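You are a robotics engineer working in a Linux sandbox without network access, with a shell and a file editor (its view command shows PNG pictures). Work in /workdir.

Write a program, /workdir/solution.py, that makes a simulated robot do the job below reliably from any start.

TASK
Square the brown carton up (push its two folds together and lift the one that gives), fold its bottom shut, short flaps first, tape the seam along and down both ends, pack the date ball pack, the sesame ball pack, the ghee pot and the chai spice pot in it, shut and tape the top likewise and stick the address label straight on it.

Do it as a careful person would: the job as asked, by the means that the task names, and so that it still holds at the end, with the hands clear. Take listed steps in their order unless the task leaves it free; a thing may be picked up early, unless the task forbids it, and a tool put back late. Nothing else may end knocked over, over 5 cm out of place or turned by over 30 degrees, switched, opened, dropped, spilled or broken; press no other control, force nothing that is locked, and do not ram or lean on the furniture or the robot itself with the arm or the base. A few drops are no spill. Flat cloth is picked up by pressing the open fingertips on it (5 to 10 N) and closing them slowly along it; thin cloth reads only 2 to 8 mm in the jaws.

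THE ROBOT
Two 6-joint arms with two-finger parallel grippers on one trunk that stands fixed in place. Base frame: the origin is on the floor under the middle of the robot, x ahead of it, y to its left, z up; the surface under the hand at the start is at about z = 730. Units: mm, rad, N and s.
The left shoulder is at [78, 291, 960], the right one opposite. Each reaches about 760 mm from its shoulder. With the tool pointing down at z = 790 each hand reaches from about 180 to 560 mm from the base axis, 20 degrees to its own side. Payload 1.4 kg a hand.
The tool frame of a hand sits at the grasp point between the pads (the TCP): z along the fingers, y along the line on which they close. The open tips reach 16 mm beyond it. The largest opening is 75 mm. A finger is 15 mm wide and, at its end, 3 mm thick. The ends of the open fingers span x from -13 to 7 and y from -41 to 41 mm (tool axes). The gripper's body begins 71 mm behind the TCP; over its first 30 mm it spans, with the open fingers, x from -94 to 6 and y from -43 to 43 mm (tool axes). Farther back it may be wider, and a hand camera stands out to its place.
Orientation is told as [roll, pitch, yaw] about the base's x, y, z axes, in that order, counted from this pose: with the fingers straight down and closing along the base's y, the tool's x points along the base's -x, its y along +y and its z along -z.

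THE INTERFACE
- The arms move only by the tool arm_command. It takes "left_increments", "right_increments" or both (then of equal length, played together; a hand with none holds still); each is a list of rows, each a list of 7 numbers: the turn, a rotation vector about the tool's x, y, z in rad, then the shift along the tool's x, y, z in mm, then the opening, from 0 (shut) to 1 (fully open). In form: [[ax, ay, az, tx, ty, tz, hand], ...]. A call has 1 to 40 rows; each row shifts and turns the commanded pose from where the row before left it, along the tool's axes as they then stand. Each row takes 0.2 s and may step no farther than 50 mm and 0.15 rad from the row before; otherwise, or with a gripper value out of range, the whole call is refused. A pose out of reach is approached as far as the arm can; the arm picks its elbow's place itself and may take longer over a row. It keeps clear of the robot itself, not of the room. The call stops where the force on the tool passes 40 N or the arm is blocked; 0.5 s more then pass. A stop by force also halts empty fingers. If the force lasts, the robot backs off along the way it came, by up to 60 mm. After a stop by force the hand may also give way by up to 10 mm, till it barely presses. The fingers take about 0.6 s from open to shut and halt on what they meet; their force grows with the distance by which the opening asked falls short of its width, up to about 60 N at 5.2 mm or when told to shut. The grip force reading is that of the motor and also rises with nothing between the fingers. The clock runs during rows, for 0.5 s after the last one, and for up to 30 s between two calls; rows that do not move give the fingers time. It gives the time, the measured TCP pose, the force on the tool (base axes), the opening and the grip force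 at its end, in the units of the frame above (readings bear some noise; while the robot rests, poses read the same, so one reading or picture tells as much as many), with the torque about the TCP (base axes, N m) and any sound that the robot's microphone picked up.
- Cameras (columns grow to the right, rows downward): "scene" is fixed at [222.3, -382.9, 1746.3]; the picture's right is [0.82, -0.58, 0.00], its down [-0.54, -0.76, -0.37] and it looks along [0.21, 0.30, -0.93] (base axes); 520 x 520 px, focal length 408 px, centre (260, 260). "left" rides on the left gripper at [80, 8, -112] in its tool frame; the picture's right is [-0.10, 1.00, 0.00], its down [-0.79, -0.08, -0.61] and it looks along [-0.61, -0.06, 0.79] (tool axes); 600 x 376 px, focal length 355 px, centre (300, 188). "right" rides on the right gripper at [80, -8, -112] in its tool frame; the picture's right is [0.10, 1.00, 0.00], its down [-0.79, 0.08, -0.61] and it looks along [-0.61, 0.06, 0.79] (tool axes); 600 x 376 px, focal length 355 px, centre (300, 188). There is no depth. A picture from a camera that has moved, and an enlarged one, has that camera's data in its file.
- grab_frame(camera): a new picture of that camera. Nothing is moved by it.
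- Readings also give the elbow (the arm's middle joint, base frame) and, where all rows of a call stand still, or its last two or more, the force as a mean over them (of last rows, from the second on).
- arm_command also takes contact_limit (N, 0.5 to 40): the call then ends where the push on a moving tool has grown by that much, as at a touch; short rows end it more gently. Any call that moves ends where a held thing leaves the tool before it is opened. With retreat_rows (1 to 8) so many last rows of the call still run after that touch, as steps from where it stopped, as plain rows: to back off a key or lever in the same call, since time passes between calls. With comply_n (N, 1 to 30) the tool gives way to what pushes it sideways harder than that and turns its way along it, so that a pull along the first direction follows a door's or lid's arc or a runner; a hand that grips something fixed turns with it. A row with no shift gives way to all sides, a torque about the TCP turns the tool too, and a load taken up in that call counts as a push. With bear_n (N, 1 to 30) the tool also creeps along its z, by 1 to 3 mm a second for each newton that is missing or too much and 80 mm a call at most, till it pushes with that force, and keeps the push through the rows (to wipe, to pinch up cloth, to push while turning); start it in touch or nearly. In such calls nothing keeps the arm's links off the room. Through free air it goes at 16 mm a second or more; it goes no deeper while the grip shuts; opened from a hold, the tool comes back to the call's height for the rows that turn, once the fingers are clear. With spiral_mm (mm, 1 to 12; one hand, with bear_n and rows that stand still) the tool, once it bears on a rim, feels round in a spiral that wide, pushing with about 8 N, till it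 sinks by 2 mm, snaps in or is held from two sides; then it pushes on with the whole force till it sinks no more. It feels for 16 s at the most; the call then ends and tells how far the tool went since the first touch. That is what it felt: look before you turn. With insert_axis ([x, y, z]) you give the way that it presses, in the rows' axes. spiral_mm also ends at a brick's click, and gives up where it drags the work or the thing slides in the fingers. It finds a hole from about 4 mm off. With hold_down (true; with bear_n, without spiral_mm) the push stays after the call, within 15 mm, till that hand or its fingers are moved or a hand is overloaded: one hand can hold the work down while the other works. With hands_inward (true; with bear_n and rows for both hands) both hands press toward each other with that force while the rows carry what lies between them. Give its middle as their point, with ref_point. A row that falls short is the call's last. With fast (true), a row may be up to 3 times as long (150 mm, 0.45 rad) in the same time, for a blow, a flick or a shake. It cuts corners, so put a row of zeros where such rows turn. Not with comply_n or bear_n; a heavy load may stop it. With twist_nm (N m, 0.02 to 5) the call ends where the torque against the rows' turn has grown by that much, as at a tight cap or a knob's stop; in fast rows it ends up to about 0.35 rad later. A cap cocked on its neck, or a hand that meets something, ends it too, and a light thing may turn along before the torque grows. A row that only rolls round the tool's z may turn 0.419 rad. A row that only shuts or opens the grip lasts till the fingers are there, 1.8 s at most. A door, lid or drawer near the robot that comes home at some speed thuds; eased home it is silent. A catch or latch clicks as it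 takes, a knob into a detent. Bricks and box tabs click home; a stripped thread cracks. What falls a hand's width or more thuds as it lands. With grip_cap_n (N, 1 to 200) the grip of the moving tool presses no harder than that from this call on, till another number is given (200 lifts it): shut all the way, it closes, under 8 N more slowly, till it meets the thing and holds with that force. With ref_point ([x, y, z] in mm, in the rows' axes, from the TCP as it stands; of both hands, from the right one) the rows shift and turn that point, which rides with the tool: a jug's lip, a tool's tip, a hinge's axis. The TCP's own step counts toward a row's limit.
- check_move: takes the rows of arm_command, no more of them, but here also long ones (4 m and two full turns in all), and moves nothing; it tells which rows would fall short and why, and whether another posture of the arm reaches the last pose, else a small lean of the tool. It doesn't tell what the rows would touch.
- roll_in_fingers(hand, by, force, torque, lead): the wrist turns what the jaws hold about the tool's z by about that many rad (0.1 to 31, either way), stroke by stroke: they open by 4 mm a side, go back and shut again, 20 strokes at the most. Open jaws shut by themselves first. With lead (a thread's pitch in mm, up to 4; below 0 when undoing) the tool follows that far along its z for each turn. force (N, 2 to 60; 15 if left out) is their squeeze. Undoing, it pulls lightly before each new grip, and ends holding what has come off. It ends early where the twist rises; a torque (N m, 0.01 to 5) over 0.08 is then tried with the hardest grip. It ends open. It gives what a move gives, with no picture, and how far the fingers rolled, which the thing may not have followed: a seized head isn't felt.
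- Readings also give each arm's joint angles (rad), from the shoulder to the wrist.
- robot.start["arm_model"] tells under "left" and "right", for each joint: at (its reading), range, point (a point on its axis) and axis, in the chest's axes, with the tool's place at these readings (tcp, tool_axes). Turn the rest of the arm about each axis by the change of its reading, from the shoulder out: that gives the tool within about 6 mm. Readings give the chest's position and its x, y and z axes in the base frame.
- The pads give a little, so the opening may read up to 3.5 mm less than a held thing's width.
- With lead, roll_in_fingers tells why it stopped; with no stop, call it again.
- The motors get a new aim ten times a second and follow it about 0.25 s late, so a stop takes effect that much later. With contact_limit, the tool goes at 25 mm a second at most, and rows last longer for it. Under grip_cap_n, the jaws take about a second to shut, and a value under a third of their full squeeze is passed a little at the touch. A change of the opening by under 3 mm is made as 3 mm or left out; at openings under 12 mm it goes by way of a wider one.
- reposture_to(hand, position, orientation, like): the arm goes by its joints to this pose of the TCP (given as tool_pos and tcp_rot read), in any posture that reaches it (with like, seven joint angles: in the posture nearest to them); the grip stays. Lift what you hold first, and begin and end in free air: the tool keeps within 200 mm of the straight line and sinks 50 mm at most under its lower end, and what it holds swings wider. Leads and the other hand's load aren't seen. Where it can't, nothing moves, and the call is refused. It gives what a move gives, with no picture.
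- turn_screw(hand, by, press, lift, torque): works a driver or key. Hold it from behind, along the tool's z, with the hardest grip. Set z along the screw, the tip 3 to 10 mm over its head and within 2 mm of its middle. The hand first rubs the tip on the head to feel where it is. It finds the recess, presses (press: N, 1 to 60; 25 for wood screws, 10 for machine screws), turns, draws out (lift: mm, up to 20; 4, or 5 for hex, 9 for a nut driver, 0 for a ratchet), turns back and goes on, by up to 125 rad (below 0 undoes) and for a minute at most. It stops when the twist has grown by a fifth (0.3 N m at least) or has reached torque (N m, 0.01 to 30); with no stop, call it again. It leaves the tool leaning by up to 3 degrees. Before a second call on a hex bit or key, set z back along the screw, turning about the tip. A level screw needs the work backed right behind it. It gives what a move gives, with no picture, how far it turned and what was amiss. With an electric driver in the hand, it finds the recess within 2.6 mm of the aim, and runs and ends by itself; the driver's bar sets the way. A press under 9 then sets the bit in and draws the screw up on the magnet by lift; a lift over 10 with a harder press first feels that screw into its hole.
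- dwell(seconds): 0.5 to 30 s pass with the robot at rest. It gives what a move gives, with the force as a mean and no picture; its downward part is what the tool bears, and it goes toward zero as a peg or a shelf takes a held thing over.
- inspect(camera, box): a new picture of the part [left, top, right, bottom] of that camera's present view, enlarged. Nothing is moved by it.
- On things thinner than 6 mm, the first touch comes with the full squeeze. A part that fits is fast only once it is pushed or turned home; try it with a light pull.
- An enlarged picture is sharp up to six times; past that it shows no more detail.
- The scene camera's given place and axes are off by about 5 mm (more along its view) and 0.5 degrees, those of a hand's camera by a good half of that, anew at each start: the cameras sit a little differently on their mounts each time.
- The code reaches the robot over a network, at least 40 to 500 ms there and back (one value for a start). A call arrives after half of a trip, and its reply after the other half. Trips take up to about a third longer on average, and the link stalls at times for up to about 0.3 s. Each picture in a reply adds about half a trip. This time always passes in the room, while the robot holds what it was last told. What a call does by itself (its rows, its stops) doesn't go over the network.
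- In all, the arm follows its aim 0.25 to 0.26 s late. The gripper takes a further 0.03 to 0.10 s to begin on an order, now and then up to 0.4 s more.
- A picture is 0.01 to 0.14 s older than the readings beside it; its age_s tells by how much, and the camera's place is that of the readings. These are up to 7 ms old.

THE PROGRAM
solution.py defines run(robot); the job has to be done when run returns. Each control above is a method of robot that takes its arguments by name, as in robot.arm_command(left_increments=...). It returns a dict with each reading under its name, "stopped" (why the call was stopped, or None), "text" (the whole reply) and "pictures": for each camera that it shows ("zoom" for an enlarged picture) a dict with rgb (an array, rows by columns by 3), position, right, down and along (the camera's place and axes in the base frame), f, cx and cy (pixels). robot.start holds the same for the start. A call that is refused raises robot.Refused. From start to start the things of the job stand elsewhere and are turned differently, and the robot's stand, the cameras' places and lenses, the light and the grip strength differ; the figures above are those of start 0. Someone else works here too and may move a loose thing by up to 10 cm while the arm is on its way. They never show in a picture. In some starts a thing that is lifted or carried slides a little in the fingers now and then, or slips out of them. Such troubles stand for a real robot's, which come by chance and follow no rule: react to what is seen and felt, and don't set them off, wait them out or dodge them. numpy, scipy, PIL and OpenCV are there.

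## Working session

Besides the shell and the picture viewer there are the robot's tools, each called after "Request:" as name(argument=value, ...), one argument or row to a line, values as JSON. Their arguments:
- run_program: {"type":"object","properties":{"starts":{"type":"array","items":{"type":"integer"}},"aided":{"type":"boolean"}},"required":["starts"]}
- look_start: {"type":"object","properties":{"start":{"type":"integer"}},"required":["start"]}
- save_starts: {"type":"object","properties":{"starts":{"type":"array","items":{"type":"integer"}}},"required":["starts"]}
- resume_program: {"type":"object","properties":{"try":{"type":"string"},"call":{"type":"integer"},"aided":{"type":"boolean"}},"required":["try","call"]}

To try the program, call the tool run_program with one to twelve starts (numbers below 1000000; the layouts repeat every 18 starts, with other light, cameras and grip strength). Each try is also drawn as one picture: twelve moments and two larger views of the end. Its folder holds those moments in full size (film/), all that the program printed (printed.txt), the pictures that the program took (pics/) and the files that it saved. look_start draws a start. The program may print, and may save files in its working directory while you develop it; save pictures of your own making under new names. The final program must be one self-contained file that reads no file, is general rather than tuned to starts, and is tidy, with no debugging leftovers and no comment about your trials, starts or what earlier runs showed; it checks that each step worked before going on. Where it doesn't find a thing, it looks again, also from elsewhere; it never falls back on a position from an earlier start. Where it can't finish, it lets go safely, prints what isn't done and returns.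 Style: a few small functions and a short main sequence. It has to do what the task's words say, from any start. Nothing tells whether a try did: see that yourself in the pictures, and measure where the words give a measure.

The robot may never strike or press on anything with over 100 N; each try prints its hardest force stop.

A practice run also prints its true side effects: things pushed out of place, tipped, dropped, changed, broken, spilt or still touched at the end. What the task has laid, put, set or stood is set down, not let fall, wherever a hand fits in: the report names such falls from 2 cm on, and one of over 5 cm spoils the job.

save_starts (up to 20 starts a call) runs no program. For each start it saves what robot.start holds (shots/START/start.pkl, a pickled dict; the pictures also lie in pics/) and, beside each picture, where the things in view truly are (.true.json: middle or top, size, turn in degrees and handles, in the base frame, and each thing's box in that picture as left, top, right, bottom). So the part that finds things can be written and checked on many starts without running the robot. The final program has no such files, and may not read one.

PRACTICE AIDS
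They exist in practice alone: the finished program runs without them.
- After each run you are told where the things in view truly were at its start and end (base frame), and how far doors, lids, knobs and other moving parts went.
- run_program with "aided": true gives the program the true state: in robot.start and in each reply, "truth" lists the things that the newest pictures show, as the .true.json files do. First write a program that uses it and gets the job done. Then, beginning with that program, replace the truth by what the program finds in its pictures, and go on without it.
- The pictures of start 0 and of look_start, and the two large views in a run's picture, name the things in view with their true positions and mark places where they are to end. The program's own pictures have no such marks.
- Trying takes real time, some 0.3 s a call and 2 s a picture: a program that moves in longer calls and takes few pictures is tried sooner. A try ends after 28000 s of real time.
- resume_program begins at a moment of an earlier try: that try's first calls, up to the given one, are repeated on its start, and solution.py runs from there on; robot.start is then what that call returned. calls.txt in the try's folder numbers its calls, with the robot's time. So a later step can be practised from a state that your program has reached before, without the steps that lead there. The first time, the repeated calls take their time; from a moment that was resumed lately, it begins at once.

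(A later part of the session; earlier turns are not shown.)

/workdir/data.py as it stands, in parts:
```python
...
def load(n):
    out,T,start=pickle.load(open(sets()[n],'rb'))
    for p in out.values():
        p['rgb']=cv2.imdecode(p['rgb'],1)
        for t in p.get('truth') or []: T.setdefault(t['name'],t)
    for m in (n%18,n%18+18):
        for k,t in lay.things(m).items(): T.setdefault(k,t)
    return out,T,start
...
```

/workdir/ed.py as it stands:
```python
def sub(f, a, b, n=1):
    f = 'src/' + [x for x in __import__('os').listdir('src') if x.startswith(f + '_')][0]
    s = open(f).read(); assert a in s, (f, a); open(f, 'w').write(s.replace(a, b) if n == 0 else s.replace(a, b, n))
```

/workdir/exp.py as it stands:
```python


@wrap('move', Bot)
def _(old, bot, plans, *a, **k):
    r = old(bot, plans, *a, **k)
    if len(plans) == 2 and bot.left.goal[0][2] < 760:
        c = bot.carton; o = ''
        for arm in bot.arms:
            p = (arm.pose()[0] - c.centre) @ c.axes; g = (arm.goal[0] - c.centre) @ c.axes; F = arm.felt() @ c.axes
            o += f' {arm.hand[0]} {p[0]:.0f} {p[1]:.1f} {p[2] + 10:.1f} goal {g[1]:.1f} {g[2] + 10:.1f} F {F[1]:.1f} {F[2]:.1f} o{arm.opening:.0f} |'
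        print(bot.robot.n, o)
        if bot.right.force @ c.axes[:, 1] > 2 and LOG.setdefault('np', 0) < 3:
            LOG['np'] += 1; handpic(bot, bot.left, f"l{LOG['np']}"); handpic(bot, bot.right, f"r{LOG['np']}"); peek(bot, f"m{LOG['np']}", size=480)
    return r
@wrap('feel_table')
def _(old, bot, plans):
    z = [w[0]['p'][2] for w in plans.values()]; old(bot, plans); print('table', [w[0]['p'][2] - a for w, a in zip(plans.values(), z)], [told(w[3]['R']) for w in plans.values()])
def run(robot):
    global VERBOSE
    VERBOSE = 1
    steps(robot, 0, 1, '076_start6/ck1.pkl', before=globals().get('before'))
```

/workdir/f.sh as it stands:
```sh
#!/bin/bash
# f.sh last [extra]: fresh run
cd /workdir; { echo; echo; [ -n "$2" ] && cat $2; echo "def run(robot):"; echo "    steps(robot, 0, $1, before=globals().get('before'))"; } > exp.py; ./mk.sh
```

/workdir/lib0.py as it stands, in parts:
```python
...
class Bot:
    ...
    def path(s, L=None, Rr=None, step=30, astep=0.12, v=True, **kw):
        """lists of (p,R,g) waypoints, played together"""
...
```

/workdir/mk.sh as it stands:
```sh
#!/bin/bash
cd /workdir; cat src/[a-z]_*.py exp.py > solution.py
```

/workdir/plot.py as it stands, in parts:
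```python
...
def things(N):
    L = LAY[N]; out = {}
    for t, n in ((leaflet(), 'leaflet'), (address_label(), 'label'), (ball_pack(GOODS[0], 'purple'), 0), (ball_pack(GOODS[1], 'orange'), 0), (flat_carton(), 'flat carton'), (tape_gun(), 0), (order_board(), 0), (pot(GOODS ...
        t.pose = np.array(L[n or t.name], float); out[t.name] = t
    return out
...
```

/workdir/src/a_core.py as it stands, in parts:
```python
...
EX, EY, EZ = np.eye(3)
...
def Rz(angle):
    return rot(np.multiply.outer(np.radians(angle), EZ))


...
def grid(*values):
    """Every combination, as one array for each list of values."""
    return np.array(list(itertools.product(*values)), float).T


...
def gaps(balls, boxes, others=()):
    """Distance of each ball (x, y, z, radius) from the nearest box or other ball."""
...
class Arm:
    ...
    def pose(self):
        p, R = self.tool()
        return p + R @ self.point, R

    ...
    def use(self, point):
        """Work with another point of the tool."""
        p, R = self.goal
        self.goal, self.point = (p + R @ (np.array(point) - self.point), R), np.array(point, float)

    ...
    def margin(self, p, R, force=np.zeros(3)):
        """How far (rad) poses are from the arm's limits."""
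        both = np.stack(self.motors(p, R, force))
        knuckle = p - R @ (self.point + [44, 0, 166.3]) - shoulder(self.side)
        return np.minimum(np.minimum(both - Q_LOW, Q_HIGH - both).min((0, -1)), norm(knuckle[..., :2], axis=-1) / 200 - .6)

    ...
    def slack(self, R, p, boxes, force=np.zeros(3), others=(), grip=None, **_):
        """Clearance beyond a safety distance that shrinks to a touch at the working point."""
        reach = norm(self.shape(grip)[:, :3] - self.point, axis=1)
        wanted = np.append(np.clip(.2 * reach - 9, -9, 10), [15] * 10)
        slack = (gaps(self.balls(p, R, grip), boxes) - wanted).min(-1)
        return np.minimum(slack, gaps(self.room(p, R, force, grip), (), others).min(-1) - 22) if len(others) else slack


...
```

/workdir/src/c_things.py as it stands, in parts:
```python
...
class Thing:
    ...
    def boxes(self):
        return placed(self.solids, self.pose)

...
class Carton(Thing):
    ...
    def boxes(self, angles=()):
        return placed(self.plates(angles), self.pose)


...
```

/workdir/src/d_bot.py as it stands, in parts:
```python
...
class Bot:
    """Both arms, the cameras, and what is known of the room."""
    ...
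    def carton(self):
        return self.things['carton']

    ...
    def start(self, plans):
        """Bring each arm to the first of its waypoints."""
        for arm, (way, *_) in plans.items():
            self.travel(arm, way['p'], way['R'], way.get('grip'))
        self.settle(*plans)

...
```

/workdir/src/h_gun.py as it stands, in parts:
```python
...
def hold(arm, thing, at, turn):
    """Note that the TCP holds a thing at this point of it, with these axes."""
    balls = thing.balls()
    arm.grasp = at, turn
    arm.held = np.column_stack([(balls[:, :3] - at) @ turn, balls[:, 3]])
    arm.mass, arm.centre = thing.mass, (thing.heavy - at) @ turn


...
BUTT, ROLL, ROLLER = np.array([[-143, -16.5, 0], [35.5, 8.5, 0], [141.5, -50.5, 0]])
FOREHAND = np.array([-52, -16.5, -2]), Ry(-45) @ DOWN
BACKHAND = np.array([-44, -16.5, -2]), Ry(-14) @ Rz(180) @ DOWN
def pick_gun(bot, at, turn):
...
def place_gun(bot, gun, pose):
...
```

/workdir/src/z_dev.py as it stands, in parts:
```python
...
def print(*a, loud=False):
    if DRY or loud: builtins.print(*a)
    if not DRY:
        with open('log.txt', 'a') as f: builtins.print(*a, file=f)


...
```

```bash
cd /workdir; cat lib.py ed.py; OMP_NUM_THREADS=1 python3 plot.py; cat > /tmp/tg.py <<'E'
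import sys; sys.path.insert(0,'/workdir')
from plot import *
for N in range(18):
    st = pickle.load(open(f'shots/{N}/start.pkl','rb'))
    class R: start=st
    bot = Bot(R); bot.things = things(N); right, gun = bot.right, bot.things['tape gun']
    right.use(np.zeros(3))
    dx, dy, yaw = grid(range(-80, 41, 20), range(-90, 131, 20), range(20, 90, 5))
    axes = Rz(yaw)
    centres = gun.centre + gun.axes @ ROLL + np.column_stack([dx, dy, 0 * dx]) - axes @ ROLL
    gap = gaps(np.column_stack([centres + axes @ ROLL, 55 + 0 * dx]), bot.carton.boxes())
    T=[]
    for at, turn in (FOREHAND, BACKHAND):
        hold(right, gun, at, turn)
        for h in (0, 90):
            p, R_ = centres + axes @ at + h * EZ, axes @ turn
            T += [right.margin(p, R_)*100, right.slack(R_, p, bot.boxes(gun.name, 'table', 'carton'))]
    T=np.array(T)
    i=np.where((dx==0)&(dy==-10)&(yaw==45))[0][0]
    print(N, gun.pose.round(), (gun.centre + gun.axes @ ROLL).round(), 'gap', gap[i].round(), T[:,i].round())
E
OMP_NUM_THREADS=1 python3 /tmp/tg.py
```

```text
import os, glob, pickle, sys
os.environ['OMP_NUM_THREADS'] = '1'
src = ''.join(open(f).read() for f in sorted(glob.glob('/workdir/src/[a-z]_*.py')))
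exec(compile(src, '/workdir/solution.py', 'exec'), globals())
DRY = True; register()
class _R:
    start = {}; Refused = KeyError
def ck(run, k):
    d = os.path.basename(sorted(glob.glob(f'/workdir/runs/{run}*'))[0]); return restore(_R(), f'{d}/ck{k}.pkl')[0]
def sub(f, a, b, n=1):
    f = 'src/' + [x for x in __import__('os').listdir('src') if x.startswith(f + '_')][0]
    s = open(f).read(); assert a in s, (f, a); open(f, 'w').write(s.replace(a, b) if n == 0 else s.replace(a, b, n))
0 [ 428. -613.  759.    8.] [ 462. -600.  759.] gap 180.0 [-19.  13. -23.  24. -19.  14. -19.  25.]
1 [ 326. -613.  759.   10.] [ 359. -598.  759.] gap 58.0 [ -2.  31. -21.  37.  46.  40.  20.  47.]
2 [ 390. -555.  759.    0.] [ 426. -546.  759.] gap 97.0 [20. 40. 11. 47. 58. 44. 33. 51.]
3 [ 366. -558.  759.  -18.] [ 402. -561.  759.] gap 14.0 [13. 39.  4. 46. 56. 44. 31. 51.]
4 [ 466. -481.  759.   12.] [ 499. -465.  759.] gap 24.0 [49. 48. 49. 56. 43. 48. 43. 55.]
5 [ 479. -567.  759.    0.] [ 514. -558.  759.] gap 82.0 [-20.  13. -19.  25. -20.  14. -20.  25.]
6 [ 370. -524.  759.    5.] [ 405. -512.  759.] gap 46.0 [21. 42. 21. 57. 67. 42. 47. 60.]
7 [ 430. -497.  759.  -10.] [ 466. -495.  759.] gap 64.0 [39. 27. 37. 54. 53. 27. 44. 55.]
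8 [ 395. -492.  759.    0.] [ 430. -484.  759.] gap 71.0 [33. 52. 33. 60. 58. 53. 53. 61.]
9 [ 415. -580.  759.   -3.] [ 451. -573.  759.] gap 25.0 [ 15.  26. -23.  25.  40.  33.  13.  38.]
10 [ 440. -505.  759.    0.] [ 476. -496.  759.] gap 97.0 [41. 45. 36. 53. 52. 46. 42. 54.]
11 [ 406. -494.  759.    9.] [ 439. -480.  759.] gap 17.0 [36. 47. 36. 60. 55. 47. 53. 61.]
12 [ 515. -535.  759.   -6.] [ 551. -530.  759.] gap 83.0 [-20.  13. -20.  25. -20.  14. -20.  25.]
13 [ 444. -512.  759.   -2.] [ 480. -504.  759.] gap 22.0 [40. 43. 32. 51. 52. 44. 39. 52.]
14 [ 527. -464.  759.   -5.] [ 563. -459.  759.] gap 65.0 [50. 39. 45. 46. 33. 36. 31. 43.]
15 [ 508. -442.  759.   -8.] [ 545. -439.  759.] gap 22.0 [50. 45. 50. 53. 32. 44. 32. 51.]
16 [ 432. -669.  759.   -1.] [ 468. -661.  759.] gap 57.0 [-19.  13. -26.  23. -19.  13. -19.  24.]
17 [ 443. -630.  759.   16.] [ 475. -612.  759.] gap 102.0 [-19.  13. -22.  24. -19.  14. -19.  24.]
```

View /workdir/v/a.png

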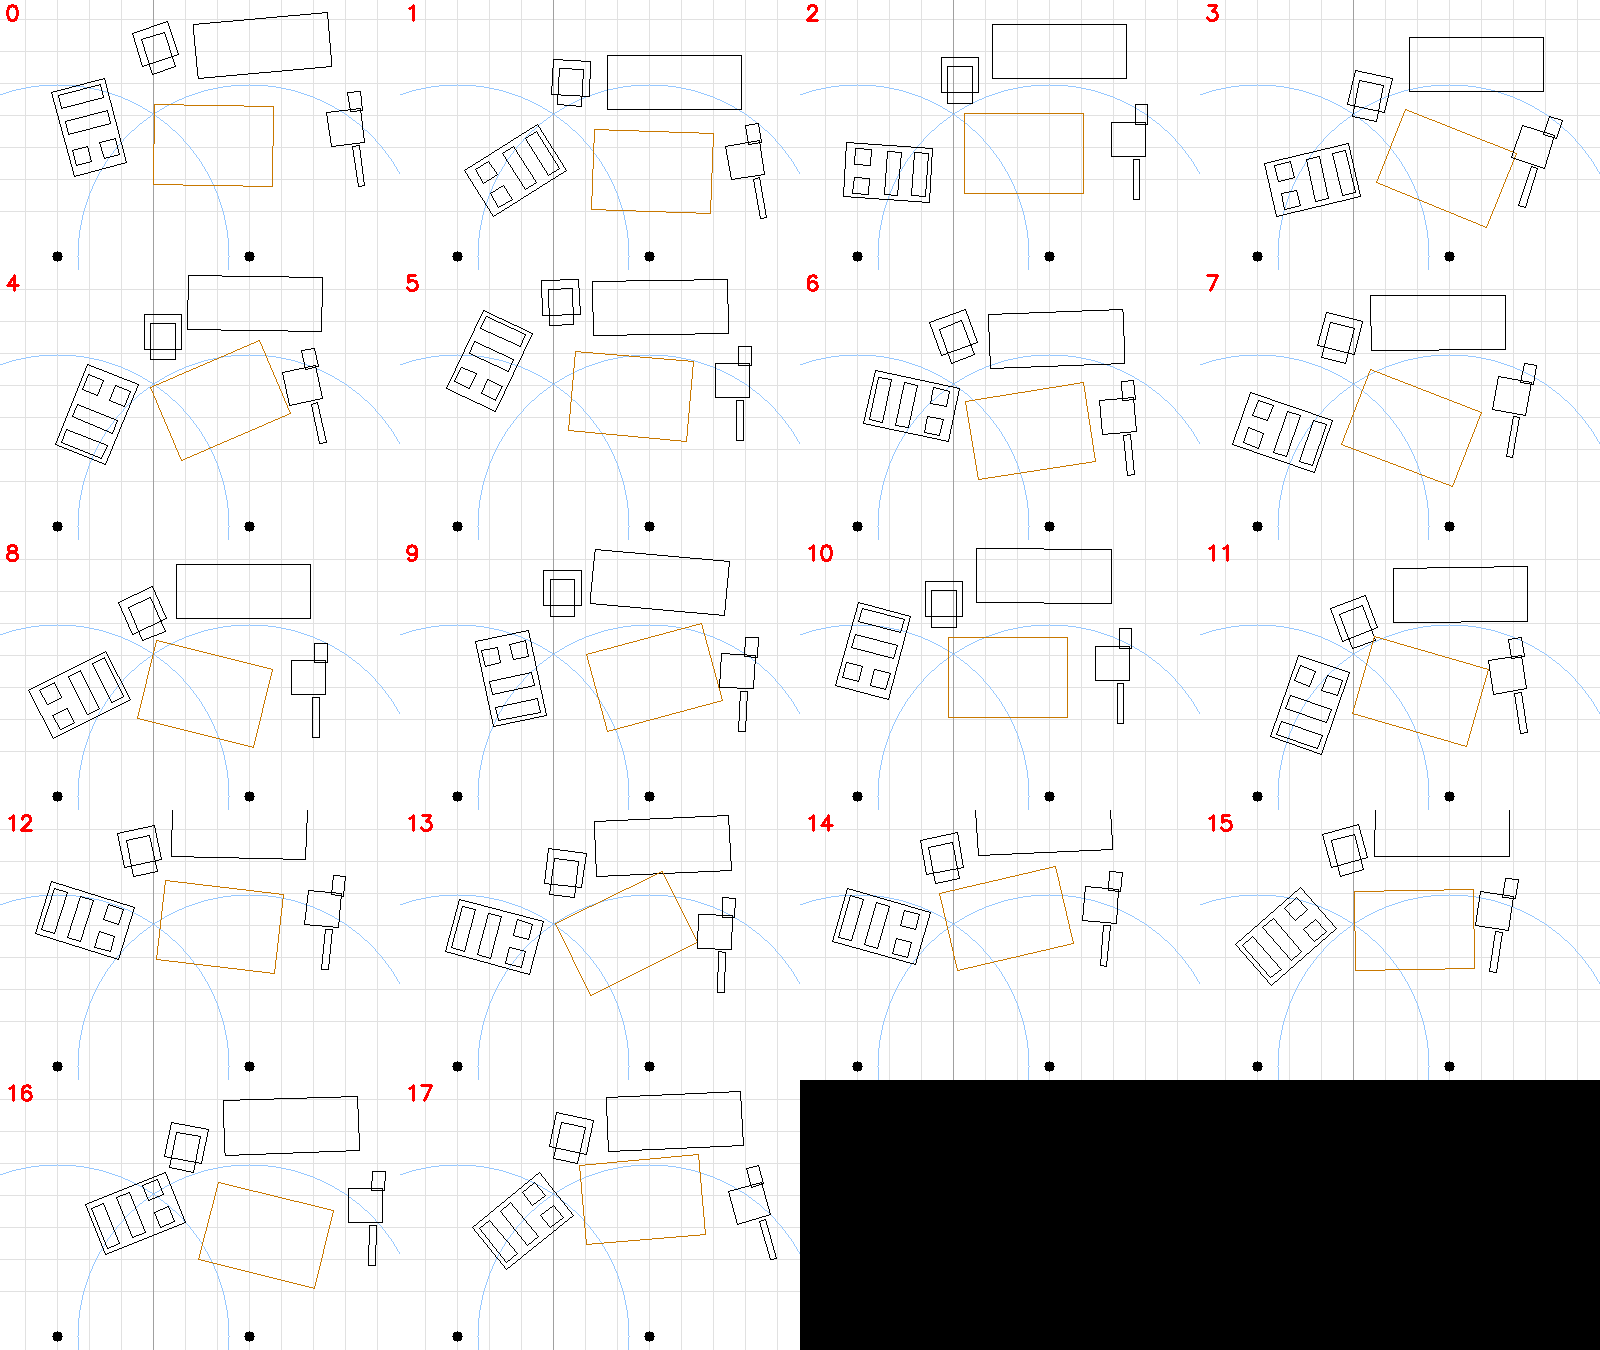

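```bash
cd /workdir; python3 - <<'E'
from ed import sub
sub('h', '''def turn_gun(bot):
    """The wrist cannot take the gun backhand as it lies; lay it anew where it can, well away from the carton."""
    right, gun = bot.right, bot.things['tape gun']
    right.use(np.zeros(3))
    dx, dy, yaw = grid(range(-80, 21, 20), range(-70, 131, 20), range(20, 90, 5))
    axes = Rz(yaw)
    centres = gun.centre + gun.axes @ ROLL + np.column_stack([dx, dy, 0 * dx]) - axes @ ROLL
    gap = gaps(np.column_stack([centres + axes @ ROLL, 55 + 0 * dx]), bot.carton.boxes())
    cost = np.hypot(dx, dy) / 150 + yaw / 100 + np.maximum(85 - gap, 0) / 4
''', '''def clear_gun(bot):
    """Make room for the right hand beside the flat carton."""
    gun = bot.things['tape gun']
    lack = 72 - gaps(np.append(gun.centre + gun.axes @ ROLL, 55), bot.carton.boxes())
    if lack > 14:
        place_gun(bot, pick_gun(bot, *FOREHAND), gun.pose - lack * np.append(bot.carton.axes[:, 1], 0))


def turn_gun(bot):
    """The wrist cannot take the gun backhand as it lies; lay it anew where it can."""
    right, gun = bot.right, bot.things['tape gun']
    right.use(np.zeros(3))
    dx, dy, yaw = grid(range(-80, 21, 20), range(-20, 131, 20), range(20, 90, 5))
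    axes = Rz(yaw)
    centres = gun.centre + gun.axes @ ROLL + np.column_stack([dx, dy, 0 * dx]) - axes @ ROLL
    cost = np.hypot(dx, dy) / 150 + yaw / 100
''')
sub('h', "bot.boxes(gun.name, 'table', 'carton')) - 25", "bot.boxes(gun.name, 'table')) - 25")
sub('k', "('turn gun', turn_gun), ('square the carton', square),", "('clear gun', clear_gun), ('square the carton', square), ('turn gun', turn_gun),")
E
ls dry_hooks.py
export OMP_NUM_THREADS=1; (V=-1 python3 dry.py 0-34 0 1 2 3 4 5 6 7 8 > /tmp/d1.txt 2>&1 &) ; (V=-1 python3 dry.py 0-34 9 10 11 12 13 14 15 16 17 > /tmp/d2.txt 2>&1 &); sleep 100; cat /tmp/d1.txt /tmp/d2.txt; ./f.sh 8
```

```text
ls: cannot access 'dry_hooks.py': No such file or directory
```

Request:
run_program(
  starts=[0,2,3,6,9,13],
  aided=true,
)

```text
start 0: the program ran to its end; ended at 629 s after 273 calls; force stops 0; side effects: none; picture: runs/080_start0/film.png
truly, at the start (base frame, mm): brown carton middle [407.0, -113.0, 732.0], turned -91.0 degrees; date ball pack middle [558.0, 227.0, 761.0], turned -75.0 degrees; brown carton inside top [362.0, -112.0, 808.0], turned -91.0 degrees; sesame ball pack middle [476.0, 205.0, 761.0], turned -75.0 degrees; ghee pot middle [373.0, 224.0, 763.0], turned -75.0 degrees; chai spice pot middle [396.0, 137.0, 761.0], turned -75.0 degrees; address label middle [694.0, -15.0, 805.0], turned -72.0 degrees; brown carton left bottom flap middle [323.0, -77.0, 738.0], turned to 0.0 degrees (shut 90.0, open 0.0); brown carton front bottom flap middle [318.0, -112.0, 732.0], turned to 0.0 degrees (shut 90.0, open 0.0); brown carton left wall middle [408.0, -78.0, 738.0], turned to 2.0 degrees (shut 90.0, open 0.0); brown carton back bottom flap middle [316.0, -262.0, 741.0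], turned to 0.0 degrees (shut 90.0, open 0.0); brown carton back wall middle [405.0, -263.0, 741.0], turned to 178.0 degrees (shut 90.0, open 0.0); brown carton left top flap middle [493.0, -79.0, 738.0], turned to 0.0 degrees (shut 90.0, open 0.0); brown carton front top flap middle [496.0, -115.0, 732.0], turned to 0.0 degrees (shut 90.0, open 0.0); order board middle [461.0, 201.0, 736.0], turned -75.0 degrees; brown carton back top flap middle [493.0, -265.0, 741.0], turned to 0.0 degrees (shut 90.0, open 0.0)
truly, at the end (base frame, mm): brown carton middle [441.0, -127.0, 885.0], turned -37.0 degrees; date ball pack middle [558.0, 227.0, 761.0], turned -75.0 degrees; sesame ball pack middle [476.0, 205.0, 761.0], turned -75.0 degrees; ghee pot middle [373.0, 224.0, 763.0], turned -75.0 degrees; chai spice pot middle [396.0, 137.0, 761.0], turned -75.0 degrees; address label middle [694.0, -15.0, 805.0], turned -72.0 degrees; brown carton front top flap middle [387.0, -198.0, 883.0], turned to 1.3 degrees (shut 90.0, open 0.0); brown carton left top flap middle [307.0, -131.0, 808.0], turned to 0.0 degrees (shut 90.0, open 0.0); brown carton front bottom flap middle [495.0, -56.0, 887.0], turned to -1.4 degrees (shut 90.0, open 0.0); brown carton left wall middle [358.0, -63.0, 808.0], turned to 83.9 degrees (shut 90.0, open 0.0); brown carton left bottom flap middle [423.0, -15.0, 811.0], turned to 36.1 degrees (shut 90.0, open 0.0); brown carton right top flap middle [485.0, -267.0, 808.0], turned to -0.0 degrees (shut 90.0, open 0.0); brown carton right wall middle [536.0, -199.0, 809.0], turned to 83.9 degrees (shut 90.0, open 0.0); brown carton back top flap middle [400.0, -206.0, 732.0], turned to 1.3 degrees (shut 90.0, open 0.0); brown carton back wall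 middle [454.0, -136.0, 732.0], turned to 96.1 degrees (shut 90.0, open 0.0); brown carton back bottom flap middle [508.0, -65.0, 732.0], turned to -1.1 degrees (shut 90.0, open 0.0)
truly, parts that move: brown carton left bottom flap turns from 90 (shut) to 0 (open) degrees: 0 at the start, 0 to 77.7 on the way, 36.1 at the end; brown carton front bottom flap turns from 90 (shut) to 0 (open) degrees: 0 at the start, -3.5 to 0.1 on the way, -1.4 at the end; brown carton left wall turns from 90 (shut) to 0 (open) degrees: 2 at the start, 2 to 135 on the way, 83.9 at the end; brown carton back bottom flap turns from 90 (shut) to 0 (open) degrees: 0 at the start, -4.5 to 0 on the way, -1.1 at the end; brown carton back wall turns from 90 (shut) to 0 (open) degrees: 178 at the start, 45 to 178 on the way, 96.1 at the end; brown carton left top flap turns from 90 (shut) to 0 (open) degrees: 0 at the start, 0 to 0 on the way, 0 at the end; brown carton front top flap turns from 90 (shut) to 0 (open) degrees: 0 at the start, 0 to 1.4 on the way, 1.3 at the end; brown carton back top flap turns from 90 (shut) to 0 (open) degrees: 0 at the start, 0 to 1.3 on the way, 1.3 at the end
  FAILED the carton is not to be seen ['stand_up:1171', 'locate:847'] step 8

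start 2: the program ran to its end; ended at 561 s after 246 calls; force stops 0; side effects: none; picture: runs/080_start2/film.png
truly, at the start (base frame, mm): brown carton middle [380.0, -145.0, 732.0], turned -90.0 degrees; date ball pack middle [314.0, 105.0, 761.0], turned 176.0 degrees; brown carton inside top [335.0, -145.0, 808.0], turned -90.0 degrees; sesame ball pack middle [319.0, 190.0, 761.0], turned 176.0 degrees; ghee pot middle [370.0, 282.0, 763.0], turned 176.0 degrees; chai spice pot middle [280.0, 288.0, 761.0], turned 176.0 degrees; address label middle [594.0, -20.0, 805.0], turned -90.0 degrees; order board middle [320.0, 205.0, 736.0], turned 176.0 degrees; brown carton left bottom flap middle [295.0, -110.0, 738.0], turned to 0.0 degrees (shut 90.0, open 0.0); brown carton front bottom flap middle [291.0, -145.0, 732.0], turned to 0.0 degrees (shut 90.0, open 0.0); brown carton left wall middle [380.0, -110.0, 738.0], turned to 2.0 degrees (shut 90.0, open 0.0); brown carton left top flap middle [465.0, -110.0, 738.0], turned to 0.0 degrees (shut 90.0, open 0.0); brown carton back bottom flap middle [291.0, -295.0, 741.0], turned to 0.0 degrees (shut 90.0, open 0.0); brown carton front top flap middle [469.0, -145.0, 732.0], turned to 0.0 degrees (shut 90.0, open 0.0); brown carton back wall middle [380.0, -295.0, 741.0], turned to 178.0 degrees (shut 90.0, open 0.0); label feeder middle [620.0, -20.0, 767.0], turned -90.0 degrees
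truly, at the end (base frame, mm): brown carton middle [299.0, -167.0, 856.0], turned -68.0 degrees; date ball pack middle [314.0, 105.0, 761.0], turned 176.0 degrees; brown carton inside top [370.0, -138.0, 901.0], turned -68.0 degrees; sesame ball pack middle [323.0, 220.0, 761.0], turned 176.0 degrees; ghee pot middle [370.0, 282.0, 763.0], turned 176.0 degrees; chai spice pot middle [280.0, 288.0, 761.0], turned 176.0 degrees; address label middle [594.0, -20.0, 805.0], turned -90.0 degrees; order board middle [320.0, 205.0, 736.0], turned 176.0 degrees
truly, parts that move: brown carton left bottom flap turns from 90 (shut) to 0 (open) degrees: 0 at the start, 0 to 82.2 on the way, 39.7 at the end; brown carton front bottom flap turns from 90 (shut) to 0 (open) degrees: 0 at the start, -2.1 to 0.1 on the way, -2.1 at the end; brown carton left wall turns from 90 (shut) to 0 (open) degrees: 2 at the start, 2 to 135 on the way, 83.7 at the end; brown carton left top flap turns from 90 (shut) to 0 (open) degrees: 0 at the start, 0 to 0 on the way, 0 at the end; brown carton back bottom flap turns from 90 (shut) to 0 (open) degrees: 0 at the start, -3.2 to 0 on the way, -1.3 at the end; brown carton front top flap turns from 90 (shut) to 0 (open) degrees: 0 at the start, 0 to 1.2 on the way, 1.2 at the end; brown carton back wall turns from 90 (shut) to 0 (open) degrees: 178 at the start, 45 to 178 on the way, 96.3 at the end; brown carton back top flap turns from 90 (shut) to 0 (open) degrees: 0 at the start, 0 to 0 on the way, 0 at the end
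END 9 @ 246

start 3: the program ran to its end; ended at 746 s after 320 calls; force stops 0; side effects: none; picture: runs/080_start3/film.png
truly, at the start (base frame, mm): brown carton middle [362.0, -220.0, 732.0], turned -112.0 degrees; date ball pack middle [320.0, 30.0, 761.0], turned -167.0 degrees; sesame ball pack middle [301.0, 113.0, 761.0], turned -167.0 degrees; ghee pot middle [324.0, 216.0, 763.0], turned -167.0 degrees; chai spice pot middle [236.0, 196.0, 761.0], turned -167.0 degrees; address label middle [545.0, -45.0, 805.0], turned -102.0 degrees; brown carton left wall middle [375.0, -188.0, 738.0], turned to 2.0 degrees (shut 90.0, open 0.0); brown carton left top flap middle [454.0, -219.0, 738.0], turned to 0.0 degrees (shut 90.0, open 0.0); order board middle [297.0, 128.0, 736.0], turned -167.0 degrees; brown carton front top flap middle [445.0, -253.0, 732.0], turned to 0.0 degrees (shut 90.0, open 0.0); brown carton left bottom flap middle [297.0, -156.0, 738.0], turned to 0.0 degrees (shut 90.0, open 0.0); brown carton front bottom flap middle [280.0, -187.0, 732.0], turned to 0.0 degrees (shut 90.0, open 0.0); brown carton back wall middle [306.0, -359.0, 741.0], turned to 178.0 degrees (shut 90.0, open 0.0); brown carton back top flap middle [389.0, -393.0, 741.0], turned to 0.0 degrees (shut 90.0, open 0.0); brown carton back bottom flap middle [224.0, -326.0, 741.0], turned to 0.0 degrees (shut 90.0, open 0.0); label feeder middle [570.0, -51.0, 767.0], turned -102.0 degrees
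truly, at the end (base frame, mm): brown carton middle [369.0, -242.0, 856.0], turned -50.0 degrees; date ball pack middle [320.0, 30.0, 761.0], turned -167.0 degrees; brown carton inside top [428.0, -193.0, 901.0], turned -50.0 degrees; sesame ball pack middle [301.0, 113.0, 761.0], turned -167.0 degrees; ghee pot middle [324.0, 216.0, 763.0], turned -167.0 degrees; chai spice pot middle [236.0, 196.0, 761.0], turned -167.0 degrees; address label middle [545.0, -45.0, 805.0], turned -102.0 degrees; order board middle [297.0, 128.0, 736.0], turned -167.0 degrees; red tape gun middle [281.0, -539.0, 759.0], turned 19.0 degrees
truly, parts that move: brown carton left wall turns from 90 (shut) to 0 (open) degrees: 2 at the start, 2 to 135 on the way, 83.8 at the end; brown carton left top flap turns from 90 (shut) to 0 (open) degrees: 0 at the start, 0 to 1.1 on the way, 0.9 at the end; brown carton front top flap turns from 90 (shut) to 0 (open) degrees: 0 at the start, 0 to 1.1 on the way, 1.1 at the end; brown carton left bottom flap turns from 90 (shut) to 0 (open) degrees: 0 at the start, 0 to 62.6 on the way, 32.1 at the end; brown carton front bottom flap turns from 90 (shut) to 0 (open) degrees: 0 at the start, -1.1 to 1.1 on the way, -1 at the end; brown carton back wall turns from 90 (shut) to 0 (open) degrees: 178 at the start, 45 to 178 on the way, 96.2 at the end; brown carton back top flap turns from 90 (shut) to 0 (open) degrees: 0 at the start, 0 to 0 on the way, 0 at the end; brown carton back bottom flap turns from 90 (shut) to 0 (open) degrees: 0 at the start, -3.6 to 0 on the way, -1.3 at the end
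END 9 @ 320

start 6: the program ran to its end; ended at 492 s after 215 calls; force stops 0; side effects: none; picture: runs/080_start6/film.png
truly, at the start (base frame, mm): date ball pack middle [455.0, 229.0, 761.0], turned -12.0 degrees; brown carton inside top [306.0, -179.0, 808.0], turned -81.0 degrees; sesame ball pack middle [437.0, 146.0, 761.0], turned -12.0 degrees; ghee pot middle [373.0, 62.0, 763.0], turned -12.0 degrees; chai spice pot middle [462.0, 43.0, 761.0], turned -12.0 degrees; address label middle [635.0, -10.0, 805.0], turned -70.0 degrees; brown carton left wall middle [344.0, -137.0, 738.0], turned to 2.0 degrees (shut 90.0, open 0.0); brown carton left top flap middle [428.0, -123.0, 738.0], turned to 0.0 degrees (shut 90.0, open 0.0); brown carton left bottom flap middle [261.0, -151.0, 738.0], turned to 0.0 degrees (shut 90.0, open 0.0); brown carton front top flap middle [438.0, -157.0, 732.0], turned to 0.0 degrees (shut 90.0, open 0.0); brown carton front bottom flap middle [262.0, -187.0, 732.0], turned to 0.0 degrees (shut 90.0, open 0.0); brown carton back wall middle [375.0, -320.0, 741.0], turned to 178.0 degrees (shut 90.0, open 0.0); brown carton back top flap middle [462.0, -305.0, 741.0], turned to 0.0 degrees (shut 90.0, open 0.0); brown carton back bottom flap middle [287.0, -334.0, 741.0], turned to 0.0 degrees (shut 90.0, open 0.0); brown carton right wall middle [381.0, -355.0, 734.0], turned to 2.0 degrees (shut 90.0, open 0.0); brown carton right top flap middle [464.0, -340.0, 734.0], turned to -0.0 degrees (shut 90.0, open 0.0)
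truly, at the end (base frame, mm): brown carton middle [275.0, -213.0, 732.0], turned -61.0 degrees; date ball pack middle [455.0, 229.0, 761.0], turned -12.0 degrees; brown carton inside top [236.0, -234.0, 809.0], turned -61.0 degrees; sesame ball pack middle [437.0, 146.0, 761.0], turned -12.0 degrees; ghee pot middle [374.0, 62.0, 763.0], turned -12.0 degrees; chai spice pot middle [461.0, 44.0, 761.0], turned -12.0 degrees; address label middle [635.0, -10.0, 805.0], turned -70.0 degrees; brown carton back bottom flap middle [261.0, -372.0, 806.0], turned to -1.0 degrees (shut 90.0, open 0.0); brown carton back wall middle [339.0, -329.0, 806.0], turned to 152.2 degrees (shut 90.0, open 0.0); brown carton right bottom flap middle [286.0, -409.0, 768.0], turned to 1.3 degrees (shut 90.0, open 0.0); brown carton right wall middle [361.0, -368.0, 767.0], turned to 27.8 degrees (shut 90.0, open 0.0); red tape gun middle [301.0, -513.0, 759.0], turned 24.0 degrees; brown carton left bottom flap middle [179.0, -215.0, 770.0], turned to 1.3 degrees (shut 90.0, open 0.0); brown carton front bottom flap middle [197.0, -256.0, 732.0], turned to -0.2 degrees (shut 90.0, open 0.0); brown carton back top flap middle [417.0, -286.0, 806.0], turned to 0.0 degrees (shut 90.0, open 0.0); brown carton left wall middle [253.0, -174.0, 771.0], turned to 27.8 degrees (shut 90.0, open 0.0)
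truly, parts that move: brown carton left wall turns from 90 (shut) to 0 (open) degrees: 2 at the start, 2 to 118.9 on the way, 27.8 at the end; brown carton left top flap turns from 90 (shut) to 0 (open) degrees: 0 at the start, -0.4 to 2.4 on the way, -0.4 at the end; brown carton left bottom flap turns from 90 (shut) to 0 (open) degrees: 0 at the start, 0 to 2.4 on the way, 1.3 at the end; brown carton front top flap turns from 90 (shut) to 0 (open) degrees: 0 at the start, 0 to 0.9 on the way, 0.9 at the end; brown carton front bottom flap turns from 90 (shut) to 0 (open) degrees: 0 at the start, -1 to 2.4 on the way, -0.2 at the end; brown carton back wall turns from 90 (shut) to 0 (open) degrees: 178 at the start, 61.1 to 178 on the way, 152.2 at the end; brown carton back top flap turns from 90 (shut) to 0 (open) degrees: 0 at the start, 0 to 0 on the way, 0 at the end; brown carton back bottom flap turns from 90 (shut) to 0 (open) degrees: 0 at the start, -1 to 0 on the way, -1 at the end
  FAILED the carton is not to be seen ['lay_ready:1157', 'drag:1149', 'lead:1127', 'approach:856', 'locate:847'] step 5

start 9: the program ran to its end; ended at 292 s after 127 calls; force stops 0; side effects: none; picture: runs/080_start9/film.png
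truly, at the start (base frame, mm): brown carton middle [411.0, -243.0, 732.0], turned -75.0 degrees; date ball pack middle [329.0, 112.0, 761.0], turned 102.0 degrees; brown carton inside top [368.0, -255.0, 808.0], turned -75.0 degrees; sesame ball pack middle [412.0, 130.0, 761.0], turned 102.0 degrees; ghee pot middle [515.0, 107.0, 763.0], turned 102.0 degrees; chai spice pot middle [495.0, 195.0, 761.0], turned 102.0 degrees; address label middle [679.0, -27.0, 805.0], turned -90.0 degrees; brown carton left bottom flap middle [320.0, -232.0, 738.0], turned to 0.0 degrees (shut 90.0, open 0.0); brown carton left wall middle [402.0, -209.0, 738.0], turned to 2.0 degrees (shut 90.0, open 0.0); brown carton front bottom flap middle [325.0, -266.0, 732.0], turned to 0.0 degrees (shut 90.0, open 0.0); brown carton left top flap middle [484.0, -187.0, 738.0], turned to 0.0 degrees (shut 90.0, open 0.0); brown carton front top flap middle [497.0, -220.0, 732.0], turned to 0.0 degrees (shut 90.0, open 0.0); brown carton back bottom flap middle [365.0, -411.0, 741.0], turned to 0.0 degrees (shut 90.0, open 0.0); brown carton back wall middle [450.0, -388.0, 741.0], turned to 178.0 degrees (shut 90.0, open 0.0); order board middle [427.0, 134.0, 736.0], turned 102.0 degrees; brown carton right bottom flap middle [378.0, -444.0, 734.0], turned to -0.0 degrees (shut 90.0, open 0.0)
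truly, at the end (base frame, mm): brown carton middle [413.0, -248.0, 732.0], turned -75.0 degrees; date ball pack middle [329.0, 112.0, 761.0], turned 102.0 degrees; brown carton inside top [370.0, -260.0, 808.0], turned -75.0 degrees; sesame ball pack middle [412.0, 130.0, 761.0], turned 102.0 degrees; ghee pot middle [515.0, 107.0, 763.0], turned 102.0 degrees; chai spice pot middle [495.0, 195.0, 761.0], turned 102.0 degrees; address label middle [679.0, -27.0, 805.0], turned -90.0 degrees; brown carton left wall middle [404.0, -214.0, 738.0], turned to 2.0 degrees (shut 90.0, open 0.0); brown carton back wall middle [451.0, -393.0, 741.0], turned to 178.0 degrees (shut 90.0, open 0.0); brown carton left top flap middle [486.0, -192.0, 738.0], turned to 0.0 degrees (shut 90.0, open 0.0); brown carton back bottom flap middle [366.0, -416.0, 741.0], turned to 0.0 degrees (shut 90.0, open 0.0); brown carton left bottom flap middle [322.0, -236.0, 738.0], turned to 0.0 degrees (shut 90.0, open 0.0); brown carton front top flap middle [499.0, -225.0, 732.0], turned to 0.0 degrees (shut 90.0, open 0.0); brown carton right wall middle [461.0, -427.0, 734.0], turned to 2.0 degrees (shut 90.0, open 0.0); brown carton front bottom flap middle [327.0, -271.0, 732.0], turned to 0.0 degrees (shut 90.0, open 0.0); brown carton right bottom flap middle [378.0, -449.0, 734.0], turned to -0.0 degrees (shut 90.0, open 0.0)
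truly, parts that move: brown carton left bottom flap turns from 90 (shut) to 0 (open) degrees: 0 at the start, 0 to 0 on the way, 0 at the end; brown carton left wall turns from 90 (shut) to 0 (open) degrees: 2 at the start, 2 to 2 on the way, 2 at the end; brown carton front bottom flap turns from 90 (shut) to 0 (open) degrees: 0 at the start, 0 to 0 on the way, 0 at the end; brown carton left top flap turns from 90 (shut) to 0 (open) degrees: 0 at the start, 0 to 0 on the way, 0 at the end; brown carton front top flap turns from 90 (shut) to 0 (open) degrees: 0 at the start, 0 to 0 on the way, 0 at the end; brown carton back bottom flap turns from 90 (shut) to 0 (open) degrees: 0 at the start, 0 to 0 on the way, 0 at the end; brown carton back wall turns from 90 (shut) to 0 (open) degrees: 178 at the start, 178 to 178 on the way, 178 at the end; brown carton right bottom flap turns from 90 (shut) to 0 (open) degrees: -0 at the start, -0 to -0 on the way, -0 at the end
  FAILED the fold slips from the fingers ['square:1084', 'lead_fold:1076'] step 2

start 13: the program ran to its end; ended at 300 s after 127 calls; force stops 0; side effects: none; picture: runs/080_start13/film.png
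truly, at the start (base frame, mm): brown carton middle [442.0, -160.0, 732.0], turned -64.0 degrees; date ball pack middle [489.0, 282.0, 761.0], turned -15.0 degrees; brown carton inside top [402.0, -180.0, 808.0], turned -64.0 degrees; sesame ball pack middle [467.0, 200.0, 761.0], turned -15.0 degrees; ghee pot middle [399.0, 119.0, 763.0], turned -15.0 degrees; chai spice pot middle [486.0, 96.0, 761.0], turned -15.0 degrees; address label middle [648.0, -33.0, 805.0], turned -97.0 degrees; brown carton left bottom flap middle [350.0, -166.0, 738.0], turned to 0.0 degrees (shut 90.0, open 0.0); brown carton front bottom flap middle [362.0, -199.0, 732.0], turned to 0.0 degrees (shut 90.0, open 0.0); brown carton left wall middle [427.0, -129.0, 738.0], turned to 2.0 degrees (shut 90.0, open 0.0); brown carton left top flap middle [503.0, -92.0, 738.0], turned to 0.0 degrees (shut 90.0, open 0.0); brown carton back bottom flap middle [427.0, -334.0, 741.0], turned to 0.0 degrees (shut 90.0, open 0.0); brown carton front top flap middle [522.0, -122.0, 732.0], turned to 0.0 degrees (shut 90.0, open 0.0); brown carton back wall middle [507.0, -295.0, 741.0], turned to 178.0 degrees (shut 90.0, open 0.0); brown carton back top flap middle [587.0, -257.0, 741.0], turned to 0.0 degrees (shut 90.0, open 0.0); order board middle [464.0, 185.0, 736.0], turned -15.0 degrees
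truly, at the end (base frame, mm): brown carton middle [447.0, -170.0, 732.0], turned -66.0 degrees; date ball pack middle [489.0, 282.0, 761.0], turned -15.0 degrees; brown carton inside top [407.0, -188.0, 808.0], turned -66.0 degrees; sesame ball pack middle [467.0, 200.0, 761.0], turned -15.0 degrees; ghee pot middle [399.0, 119.0, 763.0], turned -15.0 degrees; chai spice pot middle [486.0, 96.0, 761.0], turned -15.0 degrees; address label middle [648.0, -33.0, 805.0], turned -97.0 degrees; brown carton left wall middle [433.0, -138.0, 738.0], turned to 2.0 degrees (shut 90.0, open 0.0); brown carton back wall middle [508.0, -307.0, 741.0], turned to 178.0 degrees (shut 90.0, open 0.0); brown carton back bottom flap middle [427.0, -343.0, 741.0], turned to 0.1 degrees (shut 90.0, open 0.0); brown carton left top flap middle [511.0, -104.0, 738.0], turned to 0.0 degrees (shut 90.0, open 0.0); brown carton left bottom flap middle [356.0, -172.0, 738.0], turned to 0.0 degrees (shut 90.0, open 0.0); brown carton right wall middle [522.0, -339.0, 734.0], turned to 2.0 degrees (shut 90.0, open 0.0); brown carton front top flap middle [529.0, -134.0, 732.0], turned to -0.0 degrees (shut 90.0, open 0.0); brown carton right bottom flap middle [444.0, -374.0, 734.0], turned to -0.0 degrees (shut 90.0, open 0.0); brown carton front bottom flap middle [366.0, -206.0, 732.0], turned to 0.0 degrees (shut 90.0, open 0.0)
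truly, parts that move: brown carton left bottom flap turns from 90 (shut) to 0 (open) degrees: 0 at the start, 0 to 0 on the way, 0 at the end; brown carton front bottom flap turns from 90 (shut) to 0 (open) degrees: 0 at the start, 0 to 0 on the way, 0 at the end; brown carton left wall turns from 90 (shut) to 0 (open) degrees: 2 at the start, 2 to 2 on the way, 2 at the end; brown carton left top flap turns from 90 (shut) to 0 (open) degrees: 0 at the start, 0 to 0 on the way, 0 at the end; brown carton back bottom flap turns from 90 (shut) to 0 (open) degrees: 0 at the start, 0 to 0.1 on the way, 0.1 at the end; brown carton front top flap turns from 90 (shut) to 0 (open) degrees: 0 at the start, 0 to 0 on the way, -0 at the end; brown carton back wall turns from 90 (shut) to 0 (open) degrees: 178 at the start, 178 to 178 on the way, 178 at the end; brown carton back top flap turns from 90 (shut) to 0 (open) degrees: 0 at the start, 0 to 0 on the way, 0 at the end
  FAILED the fold slips from the fingers ['square:1084', 'lead_fold:1076'] step 2
```

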